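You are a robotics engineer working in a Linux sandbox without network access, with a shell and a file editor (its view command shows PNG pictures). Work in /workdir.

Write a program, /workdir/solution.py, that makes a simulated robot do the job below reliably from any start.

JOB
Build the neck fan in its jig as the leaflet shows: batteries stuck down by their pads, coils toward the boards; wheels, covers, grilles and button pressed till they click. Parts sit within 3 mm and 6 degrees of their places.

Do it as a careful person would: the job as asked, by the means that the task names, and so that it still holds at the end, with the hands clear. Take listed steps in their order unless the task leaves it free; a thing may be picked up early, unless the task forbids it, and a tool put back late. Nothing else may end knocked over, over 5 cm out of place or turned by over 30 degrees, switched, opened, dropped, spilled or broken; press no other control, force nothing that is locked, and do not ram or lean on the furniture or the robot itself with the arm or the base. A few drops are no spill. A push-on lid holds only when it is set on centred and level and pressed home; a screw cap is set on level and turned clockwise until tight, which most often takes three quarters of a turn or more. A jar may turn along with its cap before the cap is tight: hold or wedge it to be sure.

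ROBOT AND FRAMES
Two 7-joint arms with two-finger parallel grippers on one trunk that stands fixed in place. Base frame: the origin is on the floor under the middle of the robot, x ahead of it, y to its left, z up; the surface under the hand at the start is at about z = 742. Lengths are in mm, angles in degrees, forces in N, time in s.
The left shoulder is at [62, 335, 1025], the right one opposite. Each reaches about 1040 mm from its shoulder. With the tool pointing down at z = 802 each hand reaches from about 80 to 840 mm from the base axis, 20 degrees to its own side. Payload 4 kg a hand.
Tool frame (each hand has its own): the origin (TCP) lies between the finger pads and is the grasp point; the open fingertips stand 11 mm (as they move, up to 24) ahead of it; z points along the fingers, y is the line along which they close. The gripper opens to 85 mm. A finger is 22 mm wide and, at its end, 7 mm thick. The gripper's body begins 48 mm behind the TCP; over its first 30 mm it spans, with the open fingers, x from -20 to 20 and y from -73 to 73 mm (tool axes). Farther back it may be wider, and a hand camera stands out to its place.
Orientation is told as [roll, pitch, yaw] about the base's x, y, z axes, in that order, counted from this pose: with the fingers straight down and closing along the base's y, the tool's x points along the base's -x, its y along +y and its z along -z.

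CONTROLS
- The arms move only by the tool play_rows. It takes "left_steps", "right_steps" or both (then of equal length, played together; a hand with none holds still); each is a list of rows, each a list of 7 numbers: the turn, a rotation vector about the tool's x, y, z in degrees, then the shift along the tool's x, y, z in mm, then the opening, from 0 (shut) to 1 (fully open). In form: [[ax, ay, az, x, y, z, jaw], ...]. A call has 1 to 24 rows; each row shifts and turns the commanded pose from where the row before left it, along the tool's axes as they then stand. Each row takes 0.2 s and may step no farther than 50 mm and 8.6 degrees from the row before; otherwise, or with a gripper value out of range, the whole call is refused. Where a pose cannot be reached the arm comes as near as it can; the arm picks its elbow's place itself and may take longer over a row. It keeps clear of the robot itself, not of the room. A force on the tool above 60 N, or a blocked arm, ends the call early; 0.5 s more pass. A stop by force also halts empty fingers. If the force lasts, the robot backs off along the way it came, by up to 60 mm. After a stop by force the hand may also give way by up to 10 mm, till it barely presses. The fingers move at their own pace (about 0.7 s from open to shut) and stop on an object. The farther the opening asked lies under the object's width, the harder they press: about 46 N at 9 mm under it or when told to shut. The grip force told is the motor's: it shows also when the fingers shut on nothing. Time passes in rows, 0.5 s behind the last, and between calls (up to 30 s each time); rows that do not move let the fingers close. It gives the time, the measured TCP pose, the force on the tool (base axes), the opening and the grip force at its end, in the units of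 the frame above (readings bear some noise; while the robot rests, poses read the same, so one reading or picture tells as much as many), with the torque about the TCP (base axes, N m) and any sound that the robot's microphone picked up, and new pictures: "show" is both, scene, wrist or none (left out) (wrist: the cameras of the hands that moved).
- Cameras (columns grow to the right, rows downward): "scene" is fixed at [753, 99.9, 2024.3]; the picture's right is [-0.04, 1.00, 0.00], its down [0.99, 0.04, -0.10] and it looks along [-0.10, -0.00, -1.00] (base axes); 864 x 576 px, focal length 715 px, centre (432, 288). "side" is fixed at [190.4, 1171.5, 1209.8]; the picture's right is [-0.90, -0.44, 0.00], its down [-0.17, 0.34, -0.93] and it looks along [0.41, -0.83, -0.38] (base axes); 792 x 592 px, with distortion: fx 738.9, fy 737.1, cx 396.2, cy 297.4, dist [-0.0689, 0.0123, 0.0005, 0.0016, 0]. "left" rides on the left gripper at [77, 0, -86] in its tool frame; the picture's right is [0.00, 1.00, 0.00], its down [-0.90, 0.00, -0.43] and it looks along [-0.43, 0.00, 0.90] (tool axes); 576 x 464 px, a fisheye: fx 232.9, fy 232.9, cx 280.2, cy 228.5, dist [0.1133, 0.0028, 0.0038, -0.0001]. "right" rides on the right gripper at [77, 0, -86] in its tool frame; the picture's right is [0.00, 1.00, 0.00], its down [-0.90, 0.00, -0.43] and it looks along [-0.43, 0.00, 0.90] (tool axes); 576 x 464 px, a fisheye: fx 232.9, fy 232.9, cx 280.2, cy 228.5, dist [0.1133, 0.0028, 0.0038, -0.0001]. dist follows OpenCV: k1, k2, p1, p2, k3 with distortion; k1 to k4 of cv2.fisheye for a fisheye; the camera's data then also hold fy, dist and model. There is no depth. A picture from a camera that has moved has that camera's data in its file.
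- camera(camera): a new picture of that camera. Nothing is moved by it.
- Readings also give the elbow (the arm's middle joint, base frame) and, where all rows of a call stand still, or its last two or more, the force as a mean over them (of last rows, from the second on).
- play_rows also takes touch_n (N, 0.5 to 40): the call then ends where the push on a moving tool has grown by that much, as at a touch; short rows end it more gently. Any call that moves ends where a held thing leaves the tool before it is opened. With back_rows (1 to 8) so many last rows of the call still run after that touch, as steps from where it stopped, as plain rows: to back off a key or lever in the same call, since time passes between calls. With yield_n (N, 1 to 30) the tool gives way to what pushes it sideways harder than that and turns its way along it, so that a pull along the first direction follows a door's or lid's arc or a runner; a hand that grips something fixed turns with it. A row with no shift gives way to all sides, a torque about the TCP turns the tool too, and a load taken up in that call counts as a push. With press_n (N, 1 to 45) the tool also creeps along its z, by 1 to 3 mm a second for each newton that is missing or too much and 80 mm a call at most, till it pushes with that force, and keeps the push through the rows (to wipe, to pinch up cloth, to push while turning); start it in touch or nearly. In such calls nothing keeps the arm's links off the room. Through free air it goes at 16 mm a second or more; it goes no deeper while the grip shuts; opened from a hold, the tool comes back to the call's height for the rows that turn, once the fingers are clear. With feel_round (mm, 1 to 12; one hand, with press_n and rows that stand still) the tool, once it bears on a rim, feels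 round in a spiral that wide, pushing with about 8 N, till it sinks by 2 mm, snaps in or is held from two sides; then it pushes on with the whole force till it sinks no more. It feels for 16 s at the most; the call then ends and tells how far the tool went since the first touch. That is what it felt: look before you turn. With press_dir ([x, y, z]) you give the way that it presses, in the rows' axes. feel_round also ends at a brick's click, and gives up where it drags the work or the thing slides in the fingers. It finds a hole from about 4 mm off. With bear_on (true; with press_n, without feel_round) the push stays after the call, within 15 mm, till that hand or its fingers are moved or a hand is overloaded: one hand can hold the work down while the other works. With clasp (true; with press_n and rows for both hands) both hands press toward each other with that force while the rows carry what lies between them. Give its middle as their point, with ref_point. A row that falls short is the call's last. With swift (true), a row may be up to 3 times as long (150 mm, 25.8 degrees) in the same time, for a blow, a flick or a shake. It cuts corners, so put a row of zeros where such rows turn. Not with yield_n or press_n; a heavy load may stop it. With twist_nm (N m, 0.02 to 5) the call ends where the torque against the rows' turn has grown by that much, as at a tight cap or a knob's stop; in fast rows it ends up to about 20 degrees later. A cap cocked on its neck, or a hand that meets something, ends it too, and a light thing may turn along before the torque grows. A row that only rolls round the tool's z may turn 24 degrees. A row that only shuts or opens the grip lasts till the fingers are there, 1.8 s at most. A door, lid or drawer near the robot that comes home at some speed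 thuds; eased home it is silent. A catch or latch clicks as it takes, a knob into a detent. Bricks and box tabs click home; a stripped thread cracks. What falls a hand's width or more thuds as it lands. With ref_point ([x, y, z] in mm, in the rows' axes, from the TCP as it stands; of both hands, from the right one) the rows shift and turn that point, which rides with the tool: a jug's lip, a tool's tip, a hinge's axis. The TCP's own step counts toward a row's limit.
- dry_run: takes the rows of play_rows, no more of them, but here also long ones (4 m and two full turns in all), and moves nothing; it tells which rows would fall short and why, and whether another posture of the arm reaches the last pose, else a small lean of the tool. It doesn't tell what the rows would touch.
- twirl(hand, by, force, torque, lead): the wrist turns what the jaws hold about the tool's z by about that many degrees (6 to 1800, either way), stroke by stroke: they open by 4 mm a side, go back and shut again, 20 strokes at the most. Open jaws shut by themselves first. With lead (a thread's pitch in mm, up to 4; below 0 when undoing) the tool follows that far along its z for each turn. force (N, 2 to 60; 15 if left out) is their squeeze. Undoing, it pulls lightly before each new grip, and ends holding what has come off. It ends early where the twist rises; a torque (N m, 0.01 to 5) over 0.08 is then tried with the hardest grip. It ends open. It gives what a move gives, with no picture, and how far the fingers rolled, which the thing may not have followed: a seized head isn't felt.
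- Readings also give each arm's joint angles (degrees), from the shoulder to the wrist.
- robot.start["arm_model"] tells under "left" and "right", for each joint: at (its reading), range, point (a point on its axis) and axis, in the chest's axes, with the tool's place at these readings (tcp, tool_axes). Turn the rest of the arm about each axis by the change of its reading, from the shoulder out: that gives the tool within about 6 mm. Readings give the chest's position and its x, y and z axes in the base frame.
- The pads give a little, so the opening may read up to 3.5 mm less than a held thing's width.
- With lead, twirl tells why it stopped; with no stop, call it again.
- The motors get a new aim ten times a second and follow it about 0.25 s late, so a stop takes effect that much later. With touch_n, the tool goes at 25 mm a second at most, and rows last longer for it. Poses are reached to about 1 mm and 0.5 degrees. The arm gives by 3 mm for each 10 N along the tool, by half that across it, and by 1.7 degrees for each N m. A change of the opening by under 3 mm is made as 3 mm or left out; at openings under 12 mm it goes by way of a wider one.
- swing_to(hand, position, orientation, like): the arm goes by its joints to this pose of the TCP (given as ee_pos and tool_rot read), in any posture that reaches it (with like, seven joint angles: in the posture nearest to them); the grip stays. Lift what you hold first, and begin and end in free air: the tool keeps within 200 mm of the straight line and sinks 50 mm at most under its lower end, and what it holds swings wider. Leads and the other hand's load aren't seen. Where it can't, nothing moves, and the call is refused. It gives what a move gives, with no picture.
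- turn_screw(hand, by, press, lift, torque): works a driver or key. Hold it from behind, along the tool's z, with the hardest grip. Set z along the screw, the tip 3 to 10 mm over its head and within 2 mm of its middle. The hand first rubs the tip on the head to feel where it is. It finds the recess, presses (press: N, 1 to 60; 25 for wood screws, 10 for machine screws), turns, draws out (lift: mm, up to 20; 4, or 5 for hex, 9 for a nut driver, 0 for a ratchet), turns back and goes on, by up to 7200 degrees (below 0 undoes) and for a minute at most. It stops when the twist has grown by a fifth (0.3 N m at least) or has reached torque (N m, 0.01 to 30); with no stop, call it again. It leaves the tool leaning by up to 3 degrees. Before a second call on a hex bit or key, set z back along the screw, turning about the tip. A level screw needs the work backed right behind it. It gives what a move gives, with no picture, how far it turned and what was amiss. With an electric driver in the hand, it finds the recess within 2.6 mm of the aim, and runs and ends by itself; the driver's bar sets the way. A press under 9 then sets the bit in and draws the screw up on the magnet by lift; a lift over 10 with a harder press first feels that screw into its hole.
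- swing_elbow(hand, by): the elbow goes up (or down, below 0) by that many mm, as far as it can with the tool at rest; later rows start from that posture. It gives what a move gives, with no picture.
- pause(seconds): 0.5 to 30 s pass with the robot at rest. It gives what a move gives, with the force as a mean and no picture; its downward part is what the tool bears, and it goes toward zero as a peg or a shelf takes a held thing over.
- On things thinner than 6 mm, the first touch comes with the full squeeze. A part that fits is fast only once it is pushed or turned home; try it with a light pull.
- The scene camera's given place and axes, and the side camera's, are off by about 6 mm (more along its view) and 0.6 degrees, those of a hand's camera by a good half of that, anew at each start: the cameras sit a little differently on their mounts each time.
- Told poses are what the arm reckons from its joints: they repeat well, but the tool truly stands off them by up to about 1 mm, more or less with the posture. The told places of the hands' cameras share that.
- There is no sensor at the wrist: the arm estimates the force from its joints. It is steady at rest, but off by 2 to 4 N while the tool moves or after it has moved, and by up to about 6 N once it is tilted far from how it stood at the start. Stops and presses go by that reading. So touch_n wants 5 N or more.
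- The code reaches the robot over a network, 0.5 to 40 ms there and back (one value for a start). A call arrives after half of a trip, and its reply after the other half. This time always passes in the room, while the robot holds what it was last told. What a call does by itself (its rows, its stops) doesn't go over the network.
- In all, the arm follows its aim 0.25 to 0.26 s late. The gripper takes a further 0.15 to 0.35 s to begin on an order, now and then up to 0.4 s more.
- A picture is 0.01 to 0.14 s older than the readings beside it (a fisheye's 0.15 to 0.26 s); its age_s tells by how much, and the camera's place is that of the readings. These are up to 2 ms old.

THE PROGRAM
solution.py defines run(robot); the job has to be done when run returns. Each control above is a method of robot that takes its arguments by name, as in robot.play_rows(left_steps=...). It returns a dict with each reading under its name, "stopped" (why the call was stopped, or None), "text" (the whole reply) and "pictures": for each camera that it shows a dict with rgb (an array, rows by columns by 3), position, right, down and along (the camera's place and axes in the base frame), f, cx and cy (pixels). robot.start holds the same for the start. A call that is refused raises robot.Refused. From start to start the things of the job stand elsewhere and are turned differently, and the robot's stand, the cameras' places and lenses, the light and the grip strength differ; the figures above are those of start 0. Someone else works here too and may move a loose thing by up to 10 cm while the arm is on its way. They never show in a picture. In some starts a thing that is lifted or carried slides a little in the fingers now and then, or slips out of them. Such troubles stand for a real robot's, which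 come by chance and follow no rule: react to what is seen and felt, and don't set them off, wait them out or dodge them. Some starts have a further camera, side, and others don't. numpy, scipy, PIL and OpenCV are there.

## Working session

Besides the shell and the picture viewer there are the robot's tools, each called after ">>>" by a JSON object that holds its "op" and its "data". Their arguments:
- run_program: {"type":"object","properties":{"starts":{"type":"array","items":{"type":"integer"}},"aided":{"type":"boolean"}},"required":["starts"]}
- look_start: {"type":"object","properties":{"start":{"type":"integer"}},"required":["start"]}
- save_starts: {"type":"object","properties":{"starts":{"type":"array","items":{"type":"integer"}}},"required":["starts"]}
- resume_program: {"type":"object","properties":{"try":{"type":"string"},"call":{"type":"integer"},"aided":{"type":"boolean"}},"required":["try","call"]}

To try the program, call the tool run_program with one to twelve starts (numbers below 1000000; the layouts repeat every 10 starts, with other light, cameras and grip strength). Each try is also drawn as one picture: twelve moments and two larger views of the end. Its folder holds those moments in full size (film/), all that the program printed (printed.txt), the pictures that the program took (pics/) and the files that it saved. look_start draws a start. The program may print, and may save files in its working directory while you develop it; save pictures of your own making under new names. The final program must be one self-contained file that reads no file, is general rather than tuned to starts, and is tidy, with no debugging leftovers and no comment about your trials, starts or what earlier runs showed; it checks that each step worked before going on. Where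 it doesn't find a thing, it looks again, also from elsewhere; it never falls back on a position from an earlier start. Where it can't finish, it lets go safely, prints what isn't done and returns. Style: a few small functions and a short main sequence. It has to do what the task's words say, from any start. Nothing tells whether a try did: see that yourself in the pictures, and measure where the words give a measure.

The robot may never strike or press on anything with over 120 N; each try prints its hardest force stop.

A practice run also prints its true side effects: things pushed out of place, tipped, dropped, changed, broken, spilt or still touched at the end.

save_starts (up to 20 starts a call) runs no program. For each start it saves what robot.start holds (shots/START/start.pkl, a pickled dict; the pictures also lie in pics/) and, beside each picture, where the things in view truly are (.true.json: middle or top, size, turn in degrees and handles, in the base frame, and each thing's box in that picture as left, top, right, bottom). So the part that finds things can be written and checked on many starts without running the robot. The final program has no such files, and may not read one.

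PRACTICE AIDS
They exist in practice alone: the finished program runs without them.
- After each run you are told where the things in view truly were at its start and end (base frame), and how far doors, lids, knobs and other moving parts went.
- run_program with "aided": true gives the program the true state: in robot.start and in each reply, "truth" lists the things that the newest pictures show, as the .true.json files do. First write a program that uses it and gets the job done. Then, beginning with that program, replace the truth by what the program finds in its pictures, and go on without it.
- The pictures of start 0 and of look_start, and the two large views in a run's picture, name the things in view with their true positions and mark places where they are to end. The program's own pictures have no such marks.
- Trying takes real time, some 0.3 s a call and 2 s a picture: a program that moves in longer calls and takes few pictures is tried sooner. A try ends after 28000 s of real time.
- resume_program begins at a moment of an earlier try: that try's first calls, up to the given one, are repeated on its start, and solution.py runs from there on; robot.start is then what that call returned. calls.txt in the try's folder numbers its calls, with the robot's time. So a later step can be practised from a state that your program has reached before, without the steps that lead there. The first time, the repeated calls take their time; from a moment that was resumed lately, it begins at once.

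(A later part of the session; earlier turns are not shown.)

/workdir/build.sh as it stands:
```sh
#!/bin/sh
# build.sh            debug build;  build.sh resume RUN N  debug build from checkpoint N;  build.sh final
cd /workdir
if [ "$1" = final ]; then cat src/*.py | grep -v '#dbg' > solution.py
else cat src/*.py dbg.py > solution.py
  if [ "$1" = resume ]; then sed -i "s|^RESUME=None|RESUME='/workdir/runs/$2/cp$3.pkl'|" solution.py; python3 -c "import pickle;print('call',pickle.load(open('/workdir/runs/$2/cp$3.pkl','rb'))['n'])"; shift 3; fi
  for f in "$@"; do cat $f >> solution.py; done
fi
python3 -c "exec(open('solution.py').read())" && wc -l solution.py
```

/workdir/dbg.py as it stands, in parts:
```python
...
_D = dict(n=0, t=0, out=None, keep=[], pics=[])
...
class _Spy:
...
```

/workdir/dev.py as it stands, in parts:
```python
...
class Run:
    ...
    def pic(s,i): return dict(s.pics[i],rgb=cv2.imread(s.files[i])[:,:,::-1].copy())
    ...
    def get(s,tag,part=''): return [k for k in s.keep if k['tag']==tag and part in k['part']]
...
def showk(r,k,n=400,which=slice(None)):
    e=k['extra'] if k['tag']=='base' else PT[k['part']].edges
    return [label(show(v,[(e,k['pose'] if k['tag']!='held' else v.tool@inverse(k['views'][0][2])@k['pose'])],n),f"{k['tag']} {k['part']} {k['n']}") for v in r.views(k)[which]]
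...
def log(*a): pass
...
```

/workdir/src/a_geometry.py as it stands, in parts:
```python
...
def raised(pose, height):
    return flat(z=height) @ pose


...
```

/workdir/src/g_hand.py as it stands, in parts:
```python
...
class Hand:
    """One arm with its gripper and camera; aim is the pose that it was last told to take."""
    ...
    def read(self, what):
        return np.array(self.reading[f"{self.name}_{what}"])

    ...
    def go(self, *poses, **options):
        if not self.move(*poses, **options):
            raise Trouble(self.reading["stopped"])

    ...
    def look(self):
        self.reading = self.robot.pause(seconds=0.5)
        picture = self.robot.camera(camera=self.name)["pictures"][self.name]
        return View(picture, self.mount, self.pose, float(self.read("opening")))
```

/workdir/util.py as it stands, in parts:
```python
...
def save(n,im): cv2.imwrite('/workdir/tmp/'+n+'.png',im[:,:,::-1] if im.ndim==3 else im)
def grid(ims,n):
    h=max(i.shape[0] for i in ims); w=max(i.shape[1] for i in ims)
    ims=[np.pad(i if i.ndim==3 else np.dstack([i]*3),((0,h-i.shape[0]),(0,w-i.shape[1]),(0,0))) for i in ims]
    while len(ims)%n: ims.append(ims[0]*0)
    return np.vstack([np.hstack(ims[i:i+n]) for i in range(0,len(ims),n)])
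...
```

```bash
cd /workdir && cat src/j_plan.py src/k_work.py
```

```text
# ---------------------------------------------------------------- choosing a grasp

PITCHES = (0, 8, -8, 16, -16, 24, 32, 40, 48)


@dataclass
class Grasp:
    cost: float
    hand: Hand
    grip: np.ndarray  # the tool's pose in the part's axes
    turn: float  # the part's turn in its seat; None if it first has to be set down elsewhere


def base_of(bench, part):
    """The built-in part that this one is set on; None for the jig."""
    return next((other for other in bench.built if (other.name, other.side) == (part.base, part.side)), None)


def seat_of(bench, hand, part, turn=0):
    return hand.jig @ bench.built.get(base_of(bench, part), np.eye(4)) @ flat(*part.seat, turn)


def grip_on(part, x, y, heading, pitch, tips):
    """The tool's pose in the part's axes; the more it leans, the nearer the pads' low corner is to the middle."""
    corner = np.copysign(11, pitch)
    return (flat(x, y, tips, heading) @ DOWN @ frame((-corner * np.exp(-abs(pitch) / 25), 0, 0), (0, pitch, 0))
            @ flat(corner, 0, -tip_reach(part.width)))


def grasps(bench, part, pose, direct):
    """The grasps within reach; direct ones also let the same hand set the part in."""
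    for hand, (x, y, heading), pitch in itertools.product(bench.hands, part.grips, PITCHES):
        if direct and abs(pitch) > part.pitch:
            continue
        grip = grip_on(part, x, y, heading, pitch, part.tips if direct else min(part.tips, 3))
        turn = -part.symmetry * round(heading / part.symmetry) if direct else None
        tools = [pose @ grip] + ([seat_of(bench, hand, part, turn) @ grip] if direct else [])
        if all(bench.allows(hand, tool) for tool in tools):
            strain = sum((hand.polar(tool)[5] / 80) ** 2 + ((hand.polar(tool)[1] - 520) / 150) ** 2 for tool in tools)
            yield Grasp(abs(pitch) + strain + abs(y) / 5 + (0 if direct else 40), hand, grip, turn)


def choose_grasp(bench, part, sighting, ways=(True, False)):
    """The easiest grasp that has room for the fingers and has not failed here before."""
    around = obstacles(bench, part, sighting)

    def cost(grasp):
        tool = sighting.pose @ grasp.grip
        failures = sum(length(off[:3, 3]) < 8 and length(turn_of(off)) < 35 for off in inverse(tool) @ bench.failed)
        return grasp.cost + 15 * max(1 - clearance(tool, part.width + 8, around), 0) + 10 * failures

    options = [grasp for direct in ways for grasp in grasps(bench, part, sighting.pose, direct)]
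    if not options:
        raise Lost(f"the {part.title} lies out of reach")
    g = min(options, key=cost); log('  grasp', g.hand.name, 'turn', g.turn, 'cost', g.cost, cost(g), g.hand.polar(sighting.pose @ g.grip))  #dbg
    return min(options, key=cost)


def free_place(bench, part, grasp):
    """A pose on the bare mat that this grasp reaches and from which the part can be taken to its seat."""
    chart = bench.chart(bench.scene(), height=0)
    room = chart.step * cv2.distanceTransform(np.uint8(chart.colours["mat"]), cv2.DIST_L2, 3)
    footprint = np.c_[part.outline, 0 * part.outline[:, 0]]
    points = chart.points[::8, ::8][room[::8, ::8] > 40]
    points = points[np.argsort(length(points[:, :2] - (500, bench.jig[1, 3] / 2)))]
    for margin, point, twist in itertools.product((40, 25), points, (0, 30, -30, 60, -60, 90, -90)):
        yaw = grasp.hand.bearing(point) + twist - yaw_of(grasp.grip @ DOWN)
        pose = flat(*point, yaw) @ flat(*-part.middle[:2])
        cells = (apply(pose, footprint) - chart.points[0, 0])[:, 1::-1].T / chart.step
        if (map_coordinates(room, cells, order=0).min() > margin and bench.allows(grasp.hand, pose @ grasp.grip)
                and all(any(grasps(bench, part, pose @ flat(yaw=end), True))
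                        for end in ((0, 180) if part.name == "battery" else (0,)))):
            return pose
    raise Trouble(f"there is no room to set the {part.title} down")


# ---------------------------------------------------------------- handling a part

CARRY = 22  # mm a row
SHIFTS = [(0, 0), *map(tuple, ring(0.8)[:-1:8]), *map(tuple, ring(1.6)[4::8])]


def holds(hand, part):
    return max(part.width - 5.5, 2) < hand.read("opening") < part.width + 2.5


def pick(bench, part, sighting, grasp):
    """Takes the part up; returns its pose in the tool's axes."""
    hand = grasp.hand
    if hand is not sighting.hand:
        sighting = inspect(bench, hand, part, sighting.pose) or sighting
    bench.send(hand, raised(sighting.pose @ grasp.grip, 32), jaw=WIDE)
    view = hand.look()
    spread = (3, 3, 0.2, FIXED, FIXED, FIXED if part.symmetry == ROUND else 1)
    pose, share = fit(part.edges, [view], sighting.pose, spread, (4, 3, 2))
    log('  last look', six(inverse(sighting.pose) @ pose), share)  #dbg
    keep('pre', part, [view], pose)  #dbg
    if share < 0.4:
        raise Trouble("it is no longer where it was")
    tool = pose @ grasp.grip
    hand.go(raised(tool, part.height + 3), jaw=part.width + 8)
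    if not hand.touches(tool) or hand.pose[2, 3] < tool[2, 3] + 1.5:
        hand.go(jaw=part.width - 2)
        hand.go(jaw=part.width - 9)
    log('  grip', hand.read("opening"), hand.read("grasp_force"), six(inverse(tool) @ hand.pose), hand.read("ft_force"))  #dbg
    if not holds(hand, part):
        bench.failed = np.r_[bench.failed, [tool]]
        hand.go(jaw=part.width + 8)
        raise Trouble("the fingers did not get hold of it")
    held = frame((inverse(hand.pose) @ tool)[:3, 3] * (1, 0, 1)) @ inverse(grasp.grip)
    hand.go(raised(hand.aim, 30), step=10)
    return held


def release(hand, part):
    hand.go(jaw=part.width + 4)
    hand.go(raised(hand.aim, 30), step=10)


def set_down(bench, hand, part, held, place):
    """Sets the part down at this place; returns the place."""
    tool = place @ inverse(held)
    bench.send(hand, raised(tool, 20), step=CARRY)
    hand.touches(raised(tool, -6))
    log('  set down', six(place), (hand.pose - tool)[:3, 3], hand.read("joint angles"))  #dbg
    release(hand, part)
    return place


def fit_held(part, views, held):
    """The part's pose in the tool's axes as these pictures show it; it may be squeezed but must not have slid."""
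    pads = flat(z=tip_reach(part.width) - 3)
    squeeze, turn = min(views[0].opening / part.width, 1) if part.width > 30 else 1, part.symmetry != ROUND

    def slid(x, scale=1):
        return pads @ frame(x[:3], x[3:6]) @ np.diag([1, scale, 1, 1]) @ inverse(pads) @ held

    def fitted(spread, reaches):
        return adjust(part.edges, views, lambda x, view: view.tool @ slid(x, squeeze + x[6]), np.zeros(7),
                      (*spread, turn + FIXED, 0.02), reaches)

    x, share = fitted((0.7, 0.5, 0.1, 0.1, 0.3), (3, 2, 2))
    far, far_share = fitted((4, 0.5, 4, 0.3, 5), (10, 6, 4, 2))
    log('  held', x, share, '|', far[[0, 2, 4]], far_share)  #dbg
    keep('held', part, views, views[0].tool @ slid(x, squeeze + x[6]), held)  #dbg
    if share < max(0.35, far_share - 0.15) or abs(x[0]) > 1.8:
        raise Trouble("it slid in the fingers")
    return slid(x)


def see_base(bench, hand, part, views):
    """Brings the pose of what the part is set on up to date from these pictures."""
    base = base_of(bench, part)
    if base:
        pose, share = fit(base.edges, views, hand.jig @ bench.built[base], (1, 1, 0.1, FIXED, FIXED, 0.5), (4, 3, 2))
        log('  base', six(inverse(hand.jig @ bench.built[base]) @ pose), share)  #dbg
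        keep('base', part, views, pose, base.edges)  #dbg
        if share > 0.7:
            bench.built[base] = inverse(hand.jig) @ pose


def aim(bench, hand, part, held, turn):
    """Brings the part over its seat, looking at both; returns the tool's pose with the part seated."""
    hover = seat_of(bench, hand, part, turn) @ inverse(held)
    hover = raised(hover, max(part.entry + 10, bench.floor - 6 - hover[2, 3]))
    aside = hand.jig @ flat(y=-apply(inverse(hand.jig) @ hover, (-30, 0, 70))[1], z=6) @ inverse(hand.jig) @ hover
    views = []
    for pose in [aside] * int(bench.allows(hand, aside)) + [hover]:
        bench.send(hand, pose, step=CARRY)
        views.append(hand.look())
    held = fit_held(part, views, held)
    see_base(bench, hand, part, [view.without(apply(view.tool @ held, part.body)) for view in views])
    return seat_of(bench, hand, part, turn) @ inverse(held)


def lower(hand, part, seated):
    """Lowers the part into its seat, trying a little to each side while it bears on something."""
    def proud(shift):
        hand.go(raised(hand.aim, max(seated[2, 3] + part.entry + 1 - hand.aim[2, 3], 0)),
                flat(*shift, part.entry + 1) @ seated)
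        met = hand.touches(flat(*shift, part.stop - 6) @ seated, force=8)
        log('  lower', np.array(shift), met, (hand.pose - seated)[:3, 3], hand.read("ft_force"))  #dbg
        return hand.pose[2, 3] - seated[2, 3] - part.stop

    if hand.touches(raised(seated, part.entry + 2)):
        raise Trouble("something is in its way")
    if part.drop:
        return hand.settle(raised(seated, part.drop))
    hand.settle(raised(seated, part.entry + 1))
    heights = {}
    for shift in SHIFTS:
        heights[shift] = proud(shift)
        if heights[shift] < 0.9:
            return None
    if min(heights.values()) > 2.5 or not any(proud(shift) < min(heights.values()) + 0.5
                                              for shift in sorted(heights, key=heights.get)[:3] * 2):
        raise Trouble("it does not go into its seat")


def carry(bench, part, sighting, grasp):
    """Takes the part to its seat, or first to a handier place; returns where it was let go."""
    hand = grasp.hand
    place = free_place(bench, part, grasp) if grasp.turn is None else None
    held = pick(bench, part, sighting, grasp)
    try:
        if place is not None:
            return set_down(bench, hand, part, held, place)
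        lower(hand, part, aim(bench, hand, part, held, grasp.turn))
        release(hand, part)
        return seat_of(bench, hand, part)
    except Trouble as trouble:
        print(f"{part.title}: {trouble}")
        log('  TROUBLE', trouble)  #dbg
        hand.go()
        return set_down(bench, hand, part, held, sighting.pose) if holds(hand, part) else hand.pose @ held


def in_seat(bench, part, sighting, proud=0):
    """Whether the pictures show the part in its seat, or no more than proud above it."""
    hand, pose = sighting.hand, sighting.pose
    if length((pose - seat_of(bench, hand, part))[:3, 3]) > 15:
        return False
    see_base(bench, hand, part, [view.without(apply(pose, part.body)) for view in sighting.views])
    off = inverse(seat_of(bench, hand, part)) @ pose
    off = off @ flat(yaw=-part.symmetry * round(yaw_of(off) / part.symmetry))
    rise = (apply(off, part.body) - part.body)[:, 2].max()
    log('  CHECK', part.title, six(off), 'rise', rise, six(inverse(hand.jig) @ pose))  #dbg
    return length((apply(off, part.middle) - part.middle)[:2]) < 2.6 and abs(yaw_of(off)) < 4.5 and rise < 3 + proud


def press(bench, hand, part, pose):
    """Presses the part home with shut fingers; tells whether it clicked, if it is one that clicks."""
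    for x, y in part.presses:
        point = apply(pose, (x, y, part.height))
        top = hand.pointing(point, wrap(yaw_of(hand.jig) - hand.bearing(point)))
        bench.send(hand, raised(top, 14), jaw=0)
        idle = hand.read("ft_force")
        hand.touches(raised(top, -6))
        clicked = False
        for _ in range(16):
            log('  press', (hand.pose - top)[:3, 3], hand.read("ft_force") - idle)  #dbg
            missing = idle + (0, 0, 52 if part.clicks else 32) - hand.read("ft_force")
            clicked = bool(hand.reading.get("heard"))
            if clicked or missing[2] < 3:
                break
            hand.move(frame(np.clip(-missing / (6, 6, 2), -4, 4)) @ hand.aim, step=2)
        hand.robot.pause(seconds=2)
        hand.go(raised(top, 20), step=10)
        if clicked:
            return True
    return not part.clicks


def build_in(bench, part):
    """Finds the part, sets it in and presses it, till pictures show it home."""
    hints, pressed = [], not part.presses
    for _ in range(12):
        try:
            sighting = find(bench, part, hints)
            hints = [sighting.pose]
            if not in_seat(bench, part, sighting, proud=0 if pressed else 3):
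                if hasattr(part, 'n') and part.n > 2: break  #dbg
                part.n = getattr(part, 'n', 0) + 1  #dbg
                pressed = not part.presses
                hints = [carry(bench, part, sighting, choose_grasp(bench, part, sighting))]
            elif not pressed:
                pressed = press(bench, sighting.hand, part, sighting.pose)
                if not pressed: break  #dbg
            else:
                bench.built[part] = inverse(sighting.hand.jig) @ sighting.pose
                return
        except Trouble as trouble:
            print(f"{part.title}: {trouble}")
            log('  TROUBLE', trouble)  #dbg
    raise Lost(f"the {part.title} could not be built in")


def clear_batteries(bench):
    """Moves any battery that lies on the jig or against another thing to the bare mat."""
    for guess in spots_of(bench, BATTERY, bench.scene())[:2]:
        sighting = inspect(bench, bench.nearest_hand(guess[:3, 3]), BATTERY, guess)
        if sighting:
            near = np.abs(apply(inverse(sighting.pose), obstacles(bench, BATTERY, sighting)))
            if np.sum((near[:, 0] < 46) & (near[:, 1] < 21)) > 10:
                carry(bench, BATTERY, sighting, choose_grasp(bench, BATTERY, sighting, ways=(False,)))


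def run(robot):
    bench = Bench(robot)
    try:
        survey(bench)
        clear_batteries(bench)
        for part in PARTS:
            part in bench.built or log('PART', part.title); checkpoint(bench)  #dbg
            build_in(bench, part)
    except (Trouble, Lost, robot.Refused) as trouble:
        print(f"Stopped: {trouble}.")
    bench.park(*bench.hands)
    missing = [part.title for part in PARTS if part not in bench.built]
    print("Not done: " + ", ".join(missing) if missing else "The neck fan is built.")
```

```bash
cd /workdir && cat dev.py util.py ed.py; ls runs; ls start0 start0/pics
```

```text
import glob,pickle,json,sys
for f in sorted(glob.glob('/workdir/src/[a-y]*.py')): exec(compile(open(f).read(),f,'exec'))
import util
from scipy.optimize import least_squares
def soft(m,s): return np.sign(m)*np.sqrt(np.log1p((m/s)**2))*min(1,s/.7)
from util import save,grid
np.set_printoptions(suppress=True,linewidth=200,precision=2)
def toolpose(l):
    T=np.eye(4); T[:3,3],T[:3,:3]=l['pose']; return T
def views13():
    L=pickle.load(open('/workdir/runs/004_start13/log.pkl','rb')); X=pickle.load(open('/workdir/tmp/cal13.pkl','rb'))
    return [View(L[0]['pic'])]+[View(l['pic'],frame(X[l['hand']][:3],X[l['hand']][3:]),toolpose(l),85) for l in L[1:]]
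def show(v,items,n=400,margin=15):
    px=[visible_contour(e,p,v)[1] for e,p in items]; al=np.vstack(px)
    if not len(al): return np.zeros((n,n,3),np.uint8)
    c=(al.min(0)+al.max(0))/2; s=n/((al.max(0)-al.min(0)).max()+2*margin)
    A=np.array([[s,0,n/2-s*c[0]],[0,s,n/2-s*c[1]]]); im=cv2.warpAffine(v.rgb,A,(n,n),flags=cv2.INTER_CUBIC)
    for p,col in zip(px,[(255,0,255),(0,255,255),(255,255,0)]*9):
        for q in p: cv2.circle(im,tuple(np.round((A[:,:2]@q+A[:,2])*8).astype(int)),5,col,-1,cv2.LINE_AA,3)
    return im
def six(T): return np.r_[T[:3,3],turn_of(flat(yaw=-yaw_of(T))@T)[:2],yaw_of(T)]
def refine(groups,V,pose,shift=True):
    for gi,g in enumerate(groups):
        def mod(x):
            e=g.copy(); e[:,:3]+=e[:,3:6]*x[0]; e[:,2]+=(x[1]+x[2])/2 if g[0,6] else x[1]; e[:,6]+=(x[2]-x[1])/2 if g[0,6] else 0; e[:,7]+=x[2] if g[0,7] else 0; e[:,:2]+=x[3:5]*shift; return e
        x=np.zeros(5)
        for reach in (4,3,2):
            M=[(v,v.sees(apply(pose,contour(mod(x),pose,v)[0])),match(mod(x),pose,v,reach)) for v in V]
            def res(x,raw=False):
                r=[];w=[]
                for v,s,m in M:
                    m.points=contour(mod(x),pose,v)[0][s]; r.append(m.misses(pose)); w.append(m.weights*(length(apply(pose,g[s,:3])-v.pose[:3,3])<190))
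                r,w=np.concatenate(r),np.concatenate(w)
                return (r,w) if raw else np.r_[w*soft(r,reach/4),x*.3]
            x=least_squares(res,x,max_nfev=12).x
        r,w=res(x,True); print(f'  g{gi} at',g[0,:3],'dn,dzb,dzt,dx,dy',x,'med',np.median(abs(r[w>0])).round(2),'w',w[w>0].mean().round(2))

def truepose(t):
    n=t['name']; P=flat(*t['centre'][:2],t['foot_top_z'][0],t['yaw']); s=1 if 'right' in n else -1
    if 'shell' in n: return P@flat(yaw=90)@flat(-69.4,-5.6*s)
    if 'band' in n: return P@flat(0,-19,0,90)
    if 'board' in n: return P@flat(yaw=90)
    if 'battery' in n: return P@flat(-1.5)
    return P
def logs(pat='007_*'):
    for f in sorted(glob.glob(f'/workdir/runs/{pat}/log.pkl')): yield f.split('/')[-2],pickle.load(open(f,'rb'))
def vw(l,mount=np.eye(4)): return View(l['pic'],mount,l.get('tool'),l.get('opening'))
def ortho(v,P,size,n):
    g=np.linspace(-size/2,size/2,n); X,Y=np.meshgrid(g,-g)
    return cv2.remap(v.rgb,v.project(apply(P,np.dstack([X,Y,0*X]))).astype(np.float32),None,cv2.INTER_CUBIC)
COL=dict(mat=(0,70,0),lime=(0,255,0),jig=(120,70,30),pale=(255,255,255),blue=(0,120,255),navy=(120,0,255),yellow=(255,255,0),red=(255,0,0))
def classes(ch):
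    im=np.zeros(ch.bench.shape+(3,),np.uint8); im[~ch.bench]=60
    for k,c in COL.items(): im[ch.colours[k]>0]=c
    return im.transpose(1,0,2)[::-1,::-1].copy()
class Run:
    def __init__(s,name):
        s.dir=sorted(glob.glob('/workdir/runs/'+name))[-1]; D=pickle.load(open(s.dir+'/keep.pkl','rb')); s.keep,s.pics=D['keep'],D['pics']
        s.files=sorted([f for f in glob.glob(s.dir+'/pics/*.png') if not f.split('/')[-1].startswith('000_')],key=lambda f:int(f.split('/')[-1].split('_')[0]))[-len(s.pics):]
        assert len(s.files)==len(s.pics),(len(s.files),len(s.pics))
    def pic(s,i): return dict(s.pics[i],rgb=cv2.imread(s.files[i])[:,:,::-1].copy())
    def views(s,k): return [View(s.pic(i),m,t,o) for i,m,t,o in k['views']]
    def get(s,tag,part=''): return [k for k in s.keep if k['tag']==tag and part in k['part']]
PT={p.title:p for p in PARTS}
def label(im,t): im=np.ascontiguousarray(im); cv2.putText(im,t,(3,14),0,.45,(255,255,0),1); return im
def showk(r,k,n=400,which=slice(None)):
    e=k['extra'] if k['tag']=='base' else PT[k['part']].edges
    return [label(show(v,[(e,k['pose'] if k['tag']!='held' else v.tool@inverse(k['views'][0][2])@k['pose'])],n),f"{k['tag']} {k['part']} {k['n']}") for v in r.views(k)[which]]
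TN={'shell':'bare shell','cover':'shell cover','band':'band','plate':'plate'}
def truth_near(r,k,P):
    T=r.pics[k['views'][-1][0]].get('truth') or []; nm=k['part'].split()[-1]
    c=[(truepose(t),t) for t in T if TN.get(nm,nm) in t['name']]
    return min(c,key=lambda c:length((c[0]-P)[:3,3])) if c else (None,None)
def log(*a): pass
def keep(*a): pass
import json, glob, pickle
from geo import *
def load(path):
    d=json.load(open(path[:-4]+'.json')); d['rgb']=cv2.imread(path)[:,:,::-1].copy(); return Cam(d)
def warp(c,o,ex,ey,w,h,res):
    u,v=np.meshgrid(np.arange(w/res)*res,np.arange(h/res)*res)
    uv=c.proj(o+u[...,None]*ex+v[...,None]*ey).astype(np.float32)
    return cv2.remap(c.rgb,uv[...,0],uv[...,1],cv2.INTER_CUBIC)
def save(n,im): cv2.imwrite('/workdir/tmp/'+n+'.png',im[:,:,::-1] if im.ndim==3 else im)
def grid(ims,n):
    h=max(i.shape[0] for i in ims); w=max(i.shape[1] for i in ims)
    ims=[np.pad(i if i.ndim==3 else np.dstack([i]*3),((0,h-i.shape[0]),(0,w-i.shape[1]),(0,0))) for i in ims]
    while len(ims)%n: ims.append(ims[0]*0)
    return np.vstack([np.hstack(ims[i:i+n]) for i in range(0,len(ims),n)])
def zoom(c,P,size,n=250):
    P=np.array(P,float); d=P-c.p; d/=np.linalg.norm(d)
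    up=np.array([0,0,1.]) if abs(d[2])<.97 else -c.R[:,1]
    ex=np.cross(d,up); ex/=np.linalg.norm(ex); ey=np.cross(d,ex)
    return warp(c,P-(ex+ey)*size/2,ex,ey,size*.9999,size*.9999,size/n)
def sub(f,*pairs):
    f='/workdir/src/'+f if '/' not in f else f
    s=open(f).read()
    for a,b in pairs:
        assert s.count(a)==1,(s.count(a),a)
        s=s.replace(a,b)
    open(f,'w').write(s)
def block(f,start,end,new):
    f='/workdir/src/'+f; s=open(f).read(); a=s.index(start); b=s.index(end,a+1) if end else len(s)
    open(f,'w').write(s[:a]+new+s[b:])
002_start1
003_start0
004_start13
005_start13
006_start18
007_start10
007_start11
007_start12
007_start14
007_start15
007_start16
007_start17
007_start18
007_start19
007_start3
008_start17
009_start17
010_start10
010_start12
010_start5
011_start10
012_start10
012_start5
013_start10
014_start10
start0:
pics

start0/pics:
000_left.json
000_left.png
000_right.json
000_right.png
000_scene.json
000_scene.png
000_side.json
000_side.png
```

```bash
cd /workdir; cat runs/014_start10/out.txt; tail -80 runs/014_start10/calls.txt | cut -c1-220; ls runs/014_start10 runs/014_start10/film
```

```text
[478 0s] PART right battery
[480 810s]    spots right battery [(0.87, 710.0, -380.0, 745.0), (0.86, 874.0, -164.0, 745.0), (0.18, 854.0, -148.0, 745.0), (0.17, 726.0, -400.0, 745.0)]
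[489 831s]   seen right battery right [ 708.07 -379.28    1.26   -0.      0.    130.46] 1.0
[489 831s]    coil 40.58 0.5
[489 831s]   grasp right turn 0 cost 13.36 13.36 [ -4.38 650.24 778.32   5.67   5.64 134.83]
[493 840s]   last look [ 0.33 -0.8   0.1  -0.    0.   -0.07] 1.0
[497 845s]   grip 18.0 43.2 [-0.44  0.38  0.16  0.02  0.   -0.11] [-1.4  0.2  1.3]
[505 858s]   held [-0.52  0.67 -0.    0.    0.03 -0.15 -0.01 -0.04] 0.95 | [-0.63  0.49  0.42] 0.97
[505 858s]   base [-0.08  0.33 -0.26 -0.    0.   -0.04] 1.0
[521 889s]   seen right battery left [659.53  55.64  15.08   0.     0.     5.47] 1.0
[521 889s]    coil 40.22 4.68
[521 889s]   base [ 0.08 -0.24  0.46 -0.   -0.   -0.23] 0.98
[521 889s]   CHECK right battery [-0.89 -0.02  0.79  0.   -0.   -0.41] rise 0.79 [-18.69 -75.37   3.28   0.    -0.    -0.79]
[523 896s]   press [-0.03 -0.34 -1.78] [ 1.3 -0.2  2.4]
[524 897s]   press [-0.03 -0.34 -1.88] [-0.5  0.7  7.6]
[525 898s]   press [ 0.07 -0.44 -1.88] [-2.6  1.9 13.2]
[526 900s]   press [ 0.17 -0.34 -1.88] [-3.9  1.7 17.1]
[527 901s]   press [ 0.17 -0.34 -1.98] [-4.4  2.3 21.8]
[528 902s]   press [ 0.07 -0.34 -1.98] [-5.   3.2 27. ]
[529 903s]   press [ 0.07 -0.24 -1.98] [-4.   2.3 29.9]
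[540 919s]   seen right battery left [659.6   55.86  14.94   0.     0.     5.57] 1.0
[540 919s]    coil 38.88 4.44
[540 919s]   base [ 0.06  0.16  0.05 -0.    0.    0.05] 0.99
[540 919s]   CHECK right battery [-0.86 -0.02  0.6   0.   -0.   -0.37] rise 0.6 [-18.6  -75.16   3.14   0.    -0.    -0.7 ]
[540 919s] PART left battery
[543 926s]    spots left battery [(0.86, 872.0, -164.0, 745.0), (0.85, 664.0, 54.0, 745.0), (0.19, 690.0, 56.0, 745.0), (0.17, 632.0, 48.0, 745.0)]
[553 949s]   seen left battery right [ 870.58 -161.28    0.81   -0.      0.    140.1 ] 1.0
[553 949s]    coil 43.32 1.52
[553 949s]   grasp right turn None cost 84.49 84.49 [ 12.26 822.27 774.53 -31.59 -24.54 -52.16]
[560 964s]   last look [ 0.28 -0.17  0.1  -0.    0.    0.12] 1.0
[564 970s]   grip 18.0 43.4 [ 0.32  0.43 -0.62  0.06  0.3   0.17] [ 2.  -0.6  2.6]
[568 981s]   set down [488.    68.   745.27   0.     0.   -77.08] [-0.09 -0.37  0.01] [-12.6  81.1 -73.1  91.3  53.8  39.4  42.9]
[579 997s]   seen left battery right [488.41  67.64   1.42  -0.     0.   -76.91] 0.99
[579 997s]    coil 42.24 0.0
[579 997s]   grasp left turn 0 cost 0.65 0.65 [-31.48 502.36 777.17   0.     0.   -45.42]
[591 1021s]   seen left battery left [488.28  68.68   0.74  -0.     0.   -76.78] 1.0
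[591 1021s]    coil 35.49 1.48
[594 1024s]   last look [ 0.16 -0.01  0.13  0.    0.    0.03] 1.0
[598 1030s]   grip 18.0 42.5 [-0.13 -0.22  0.33 -0.    0.    0.05] [-1.6  0.1  0.6]
[605 1039s]   held [ 0.43 -0.03  0.   -0.   -0.03  0.16 -0.    0.  ] 0.98 | [0.33 0.49 0.2 ] 0.99
[605 1039s]   base [ 0.03 -0.2  -0.27  0.    0.   -0.05] 1.0
[618 1057s]    spots left battery [(0.61, 646.0, 232.0, 769.0), (0.47, 645.0, 235.0, 757.0), (0.38, 644.0, 230.0, 781.0), (0.32, 642.0, 227.0, 791.0)]
[618 1057s]   seen left battery left [ 645.15  234.05   21.35   -0.07    4.43 -154.75] 0.8
[618 1057s]    coil 7.79 28.23
[618 1057s]   grasp left turn 0 cost 8.73 99.8 [ -9.43 591.32 798.35  -1.97   2.97  34.68]
[621 1066s]   last look [ 0.06  0.19  0.06 -0.    0.   -0.39] 0.78
[623 1070s]   grip 25.6 0.2 [ 0.07  0.83 -6.61  0.09 -0.13 -0.13] [-2.1 -0.8  0.5]
[624 1070s]   TROUBLE the fingers did not get hold of it
[633 1083s]    spots left battery [(0.58, 644.0, 233.0, 769.0), (0.47, 644.0, 233.0, 757.0), (0.32, 640.0, 232.0, 791.0), (0.31, 642.0, 233.0, 781.0)]
[633 1083s]   seen left battery left [644.92 233.83  21.24  -0.23  -4.07  25.17] 0.8
[633 1083s]    coil 30.72 10.71
[634 1093s] END real 212 cpu 21 pics 35
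555 955.8 s play_rows
556 955.8 s camera
557 961.2 s play_rows
558 963.2 s play_rows
559 964.2 s pause
560 964.2 s camera
561 965.4 s play_rows
562 967.5 s play_rows
563 968.8 s play_rows
564 969.5 s play_rows
565 970.9 s play_rows
566 976.4 s play_rows
567 978.5 s play_rows
568 980.9 s play_rows
569 982.2 s play_rows
570 983.5 s play_rows
571 986.8 s play_rows
572 987.8 s pause
573 987.8 s camera
574 990.7 s play_rows
575 991.8 s pause
576 991.8 s camera
577 996.1 s play_rows
578 997.1 s pause
579 997.1 s camera
580 1003.2 s play_rows
581 1004.4 s play_rows
582 1006.1 s swing_to
583 1011.2 s play_rows
584 1012.2 s pause
585 1012.2 s camera
586 1015.1 s play_rows
587 1016.1 s pause
588 1016.1 s camera
589 1020.4 s play_rows
590 1021.4 s pause
591 1021.4 s camera
592 1023.2 s play_rows
593 1024.2 s pause
594 1024.2 s camera
595 1025.5 s play_rows
596 1027.6 s play_rows
597 1028.9 s play_rows
598 1030.0 s play_rows
599 1031.3 s play_rows
600 1035.2 s play_rows
601 1036.2 s pause
602 1036.2 s camera
603 1038.3 s play_rows
604 1039.3 s pause
605 1039.3 s camera
606 1041.9 s play_rows
607 1042.6 s play_rows
608 1043.7 s play_rows
609 1045.0 s play_rows
610 1046.9 s play_rows
611 1047.9 s pause
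612 1047.9 s camera
613 1050.8 s play_rows
614 1051.8 s pause
615 1051.8 s camera
616 1056.1 s play_rows
617 1057.1 s pause
618 1057.1 s camera
619 1065.2 s play_rows
620 1066.2 s pause
621 1066.2 s camera
622 1067.7 s play_rows
623 1069.8 s play_rows
624 1070.5 s play_rows
625 1072.8 s play_rows
626 1073.8 s pause
627 1073.8 s camera
628 1076.8 s play_rows
629 1077.8 s pause
630 1077.8 s camera
631 1082.1 s play_rows
632 1083.1 s pause
633 1083.1 s camera
634 1093.3 s play_rows
runs/014_start10:
calls.txt
cp8.pkl
cp9.pkl
film
film.png
keep.pkl
out.txt
pics
printed.txt
solution.py

runs/014_start10/film:
00_805s.png
01_810s.png
02_810s.png
03_854s.png
04_900s.png
05_926s.png
06_926s.png
07_956s.png
08_1011s.png
09_1065s.png
10_1065s.png
11_1093s.png
```

View /workdir/start0/pics/000_scene.png

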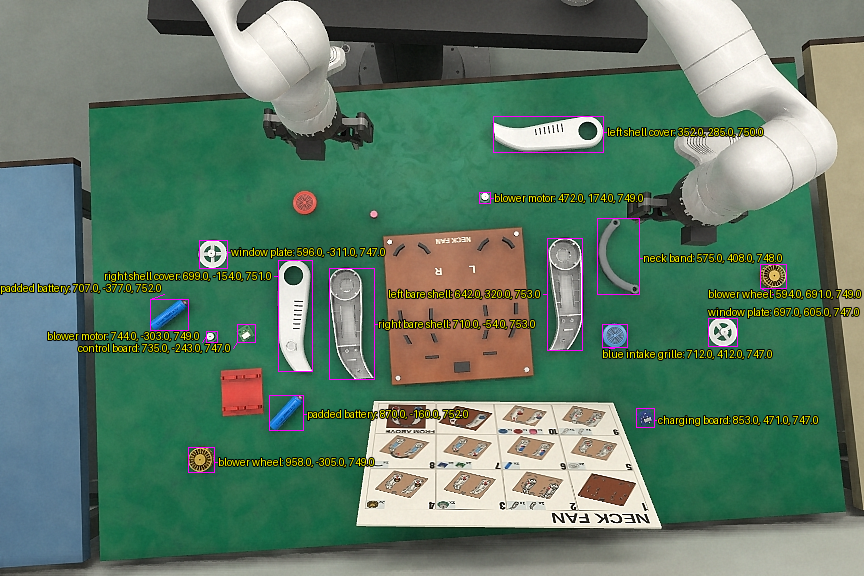

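```bash
cd /workdir && cat > tmp/x1.py <<'EOF'
def run(robot):
    _D['out']=open('out.txt','w')
    r=_Spy(robot); h=Hand(r,'left'); h.jaw=9
    p0=h.pose
    def st(t): 
        log(t,(h.pose-p0)[:3,3],h.read('ft_force'),h.read('opening'),h.read('grasp_force'))
    st('start'); h.look(); 
    h.go(jaw=22); st('open'); h.look()
    for i in range(6):
        h.go(raised(h.aim,3),step=3); st('up'); h.look()
EOF
./build.sh tmp/x1.py; python3 - <<'EOF'
from dev import *
r=Run('014_start10')
k=r.get('seen','right battery')[1]
ims=showk(r,k,600)
k=r.get('held','left battery')[0]
ims+=showk(r,k,600)
save('a',grid(ims,3))
EOF
```

```text
1214 solution.py
```

>>> {"op": "resume_program", "data": {"try": "014_start10", "call": 607}}

```text
start 10: the program ran to its end; ended at 1057 s after 23 calls; force stops 0; side effects: nf cell l is still touched; nf shell l is still touched; picture: runs/015_start10/film.png
truly, at the start (base frame, mm): left bare shell middle [642.0, 320.0, 756.0], turned -84.0 degrees; blower motor middle [472.0, 174.0, 751.0], turned 168.0 degrees; window plate middle [697.0, 605.0, 749.0], turned -142.0 degrees; padded battery middle [870.0, -160.0, 754.0], turned 140.0 degrees; charging board middle [853.0, 471.0, 749.0], turned -64.0 degrees; right bare shell middle [710.0, -54.0, 756.0], turned -84.0 degrees; blower motor middle [744.0, -303.0, 751.0], turned 34.0 degrees; window plate middle [596.0, -311.0, 749.0], turned 4.0 degrees; padded battery middle [707.0, -377.0, 754.0], turned 131.0 degrees; control board middle [735.0, -243.0, 749.0], turned -55.0 degrees; neck band middle [575.0, 408.0, 751.0], turned -163.0 degrees; blower wheel middle [594.0, 691.0, 751.0], turned -60.0 degrees; left shell cover middle [352.0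, 285.0, 752.0], turned -170.0 degrees; blue intake grille middle [712.0, 412.0, 749.0], turned -76.0 degrees; blower wheel middle [958.0, -305.0, 751.0], turned 148.0 degrees; right shell cover middle [699.0, -154.0, 754.0], turned -89.0 degrees
truly, at the end (base frame, mm): left bare shell middle [649.0, 201.0, 785.0], turned -84.0 degrees; window plate middle [579.0, 200.0, 798.0], turned -174.0 degrees; padded battery middle [646.0, 206.0, 786.0], turned 6.0 degrees; charging board middle [853.0, 471.0, 749.0], turned -64.0 degrees; right bare shell middle [663.0, 62.0, 768.0], turned -84.0 degrees; window plate middle [595.0, 49.0, 781.0], turned 6.0 degrees; padded battery middle [661.0, 56.0, 768.0], turned 5.0 degrees; control board middle [735.0, -243.0, 749.0], turned -55.0 degrees; neck band middle [575.0, 408.0, 751.0], turned -163.0 degrees; blower wheel middle [579.0, 200.0, 786.0], turned -104.0 degrees; left shell cover middle [352.0, 285.0, 752.0], turned -170.0 degrees; blue intake grille middle [712.0, 412.0, 749.0], turned -76.0 degrees; blower wheel middle [595.0, 50.0, 769.0], turned -138.0 degrees; right shell cover middle [699.0, -154.0, 754.0], turned -89.0 degrees; red intake grille middle [497.0, -150.0, 749.0], turned 117.0 degrees; button cap middle [513.0, -24.0, 750.0], turned -143.0 degrees
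```

View /workdir/tmp/a.png

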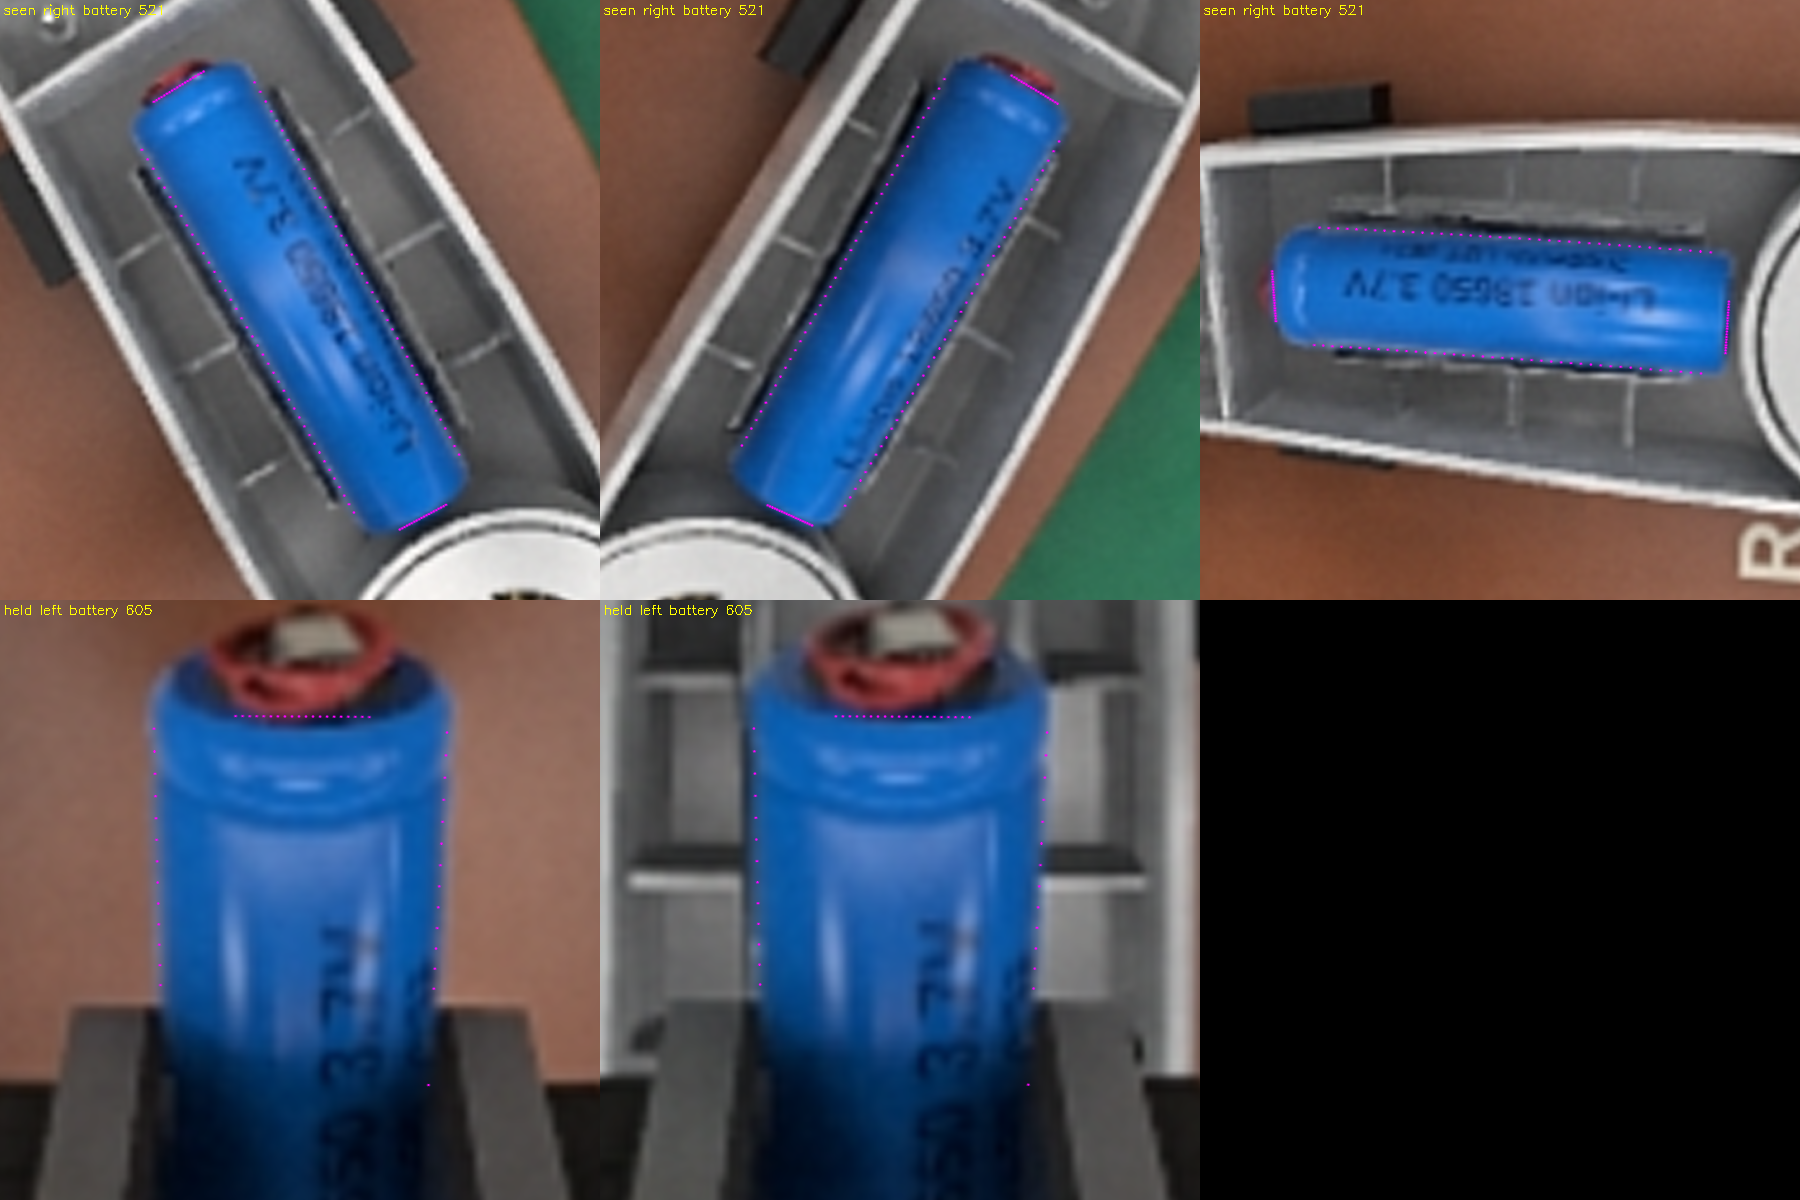

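```bash
cd /workdir && cat runs/015_start10/out.txt; python3 - <<'EOF'
from dev import *
r=Run('015_start10')
ims=[cv2.resize(r.pic(i)['rgb'][150:400,160:400],None,fx=3,fy=3,interpolation=cv2.INTER_CUBIC) for i in (0,1)]
save('a',grid(ims,2))
EOF
```

```text
[0 0s] start [0. 0. 0.] [-1.  -0.2  0.5] 18.0 43.0
[3 1045s] open [ 0.1 -0.2  0.3] [-1.  -0.3  1. ] 21.6 0.1
[6 1047s] up [ 0.1 -0.2  3.2] [-2.3 -1.3 -2.4] 21.6 0.0
[9 1049s] up [ 0.  -0.4  6.6] [-2.6 -1.1 -3. ] 21.6 0.0
[12 1051s] up [ 0.5 -0.2  9.1] [-3.4 -0.6 -2.5] 21.6 0.1
[15 1053s] up [ 0.4 -0.2 12.1] [-2.3  0.4 -3.5] 21.6 0.0
[18 1054s] up [ 0.4  0.  15.3] [-1.3  0.4 -3.4] 21.6 0.1
[21 1056s] up [ 0.1 -0.1 18. ] [-1.9  0.5 -3.1] 21.6 0.1Traceback (most recent call last):
  File "<stdin>", line 2, in <module>
  File "/workdir/dev.py", line 58, in __init__
    s.dir=sorted(glob.glob('/workdir/runs/'+name))[-1]; D=pickle.load(open(s.dir+'/keep.pkl','rb')); s.keep,s.pics=D['keep'],D['pics']
                                                                      ~~~~^^^^^^^^^^^^^^^^^^^^^^^^
FileNotFoundError: [Errno 2] No such file or directory: '/workdir/runs/015_start10/keep.pkl'
```

View /workdir/tmp/a.png

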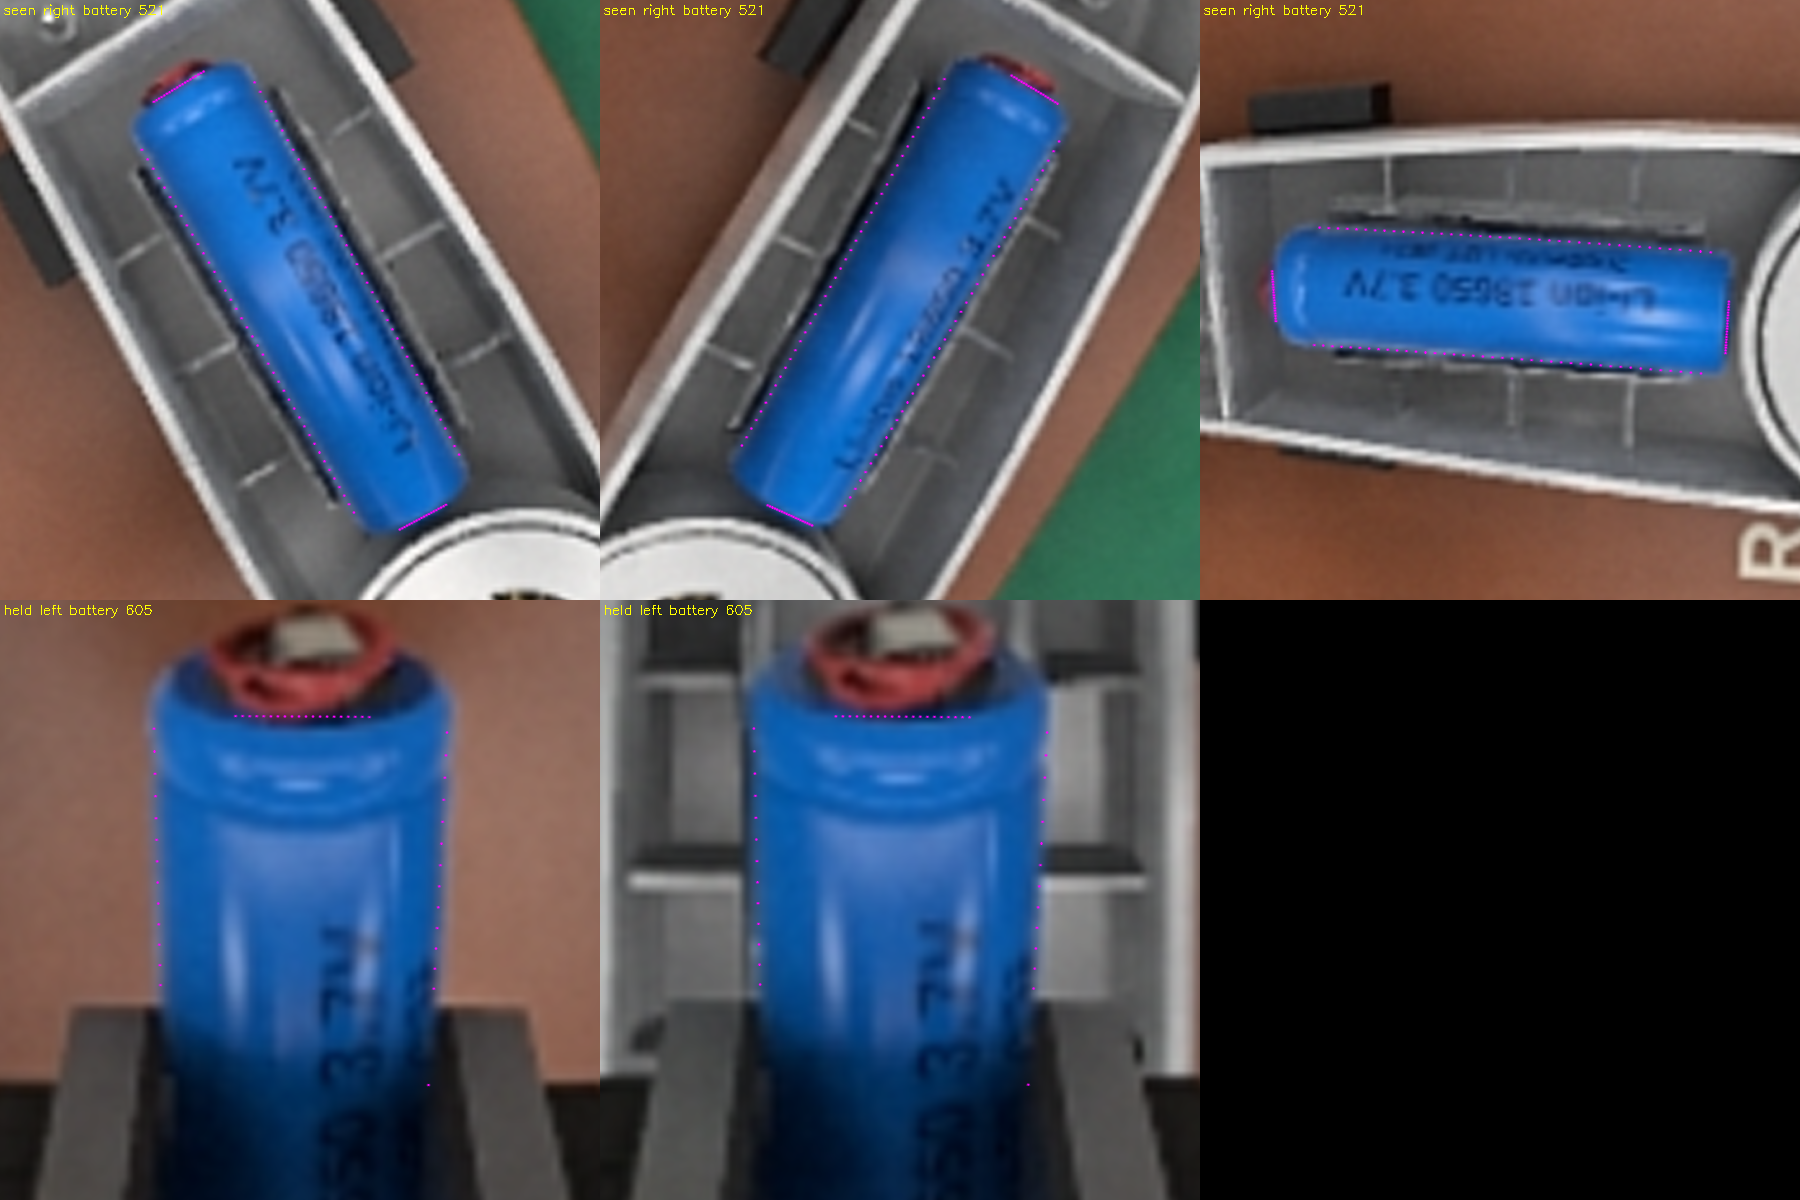

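```bash
cd /workdir && ls runs/015_start10/pics | tail; python3 - <<'EOF'
from dev import *
fs=sorted(glob.glob('runs/015_start10/pics/*left.png'))[-8:]
ims=[cv2.resize(cv2.imread(f)[130:380,160:400,::-1],None,fx=2.2,fy=2.2,interpolation=cv2.INTER_CUBIC) for f in (fs[0],fs[1],fs[-1])]
ims=[(255*(i/255.)**.6).astype(np.uint8) for i in ims]
save('a',grid(ims,3))
EOF
```

```text
674_left.json
674_left.png
677_left.json
677_left.png
680_left.json
680_left.png
683_left.json
683_left.png
687_left.json
687_left.png
```

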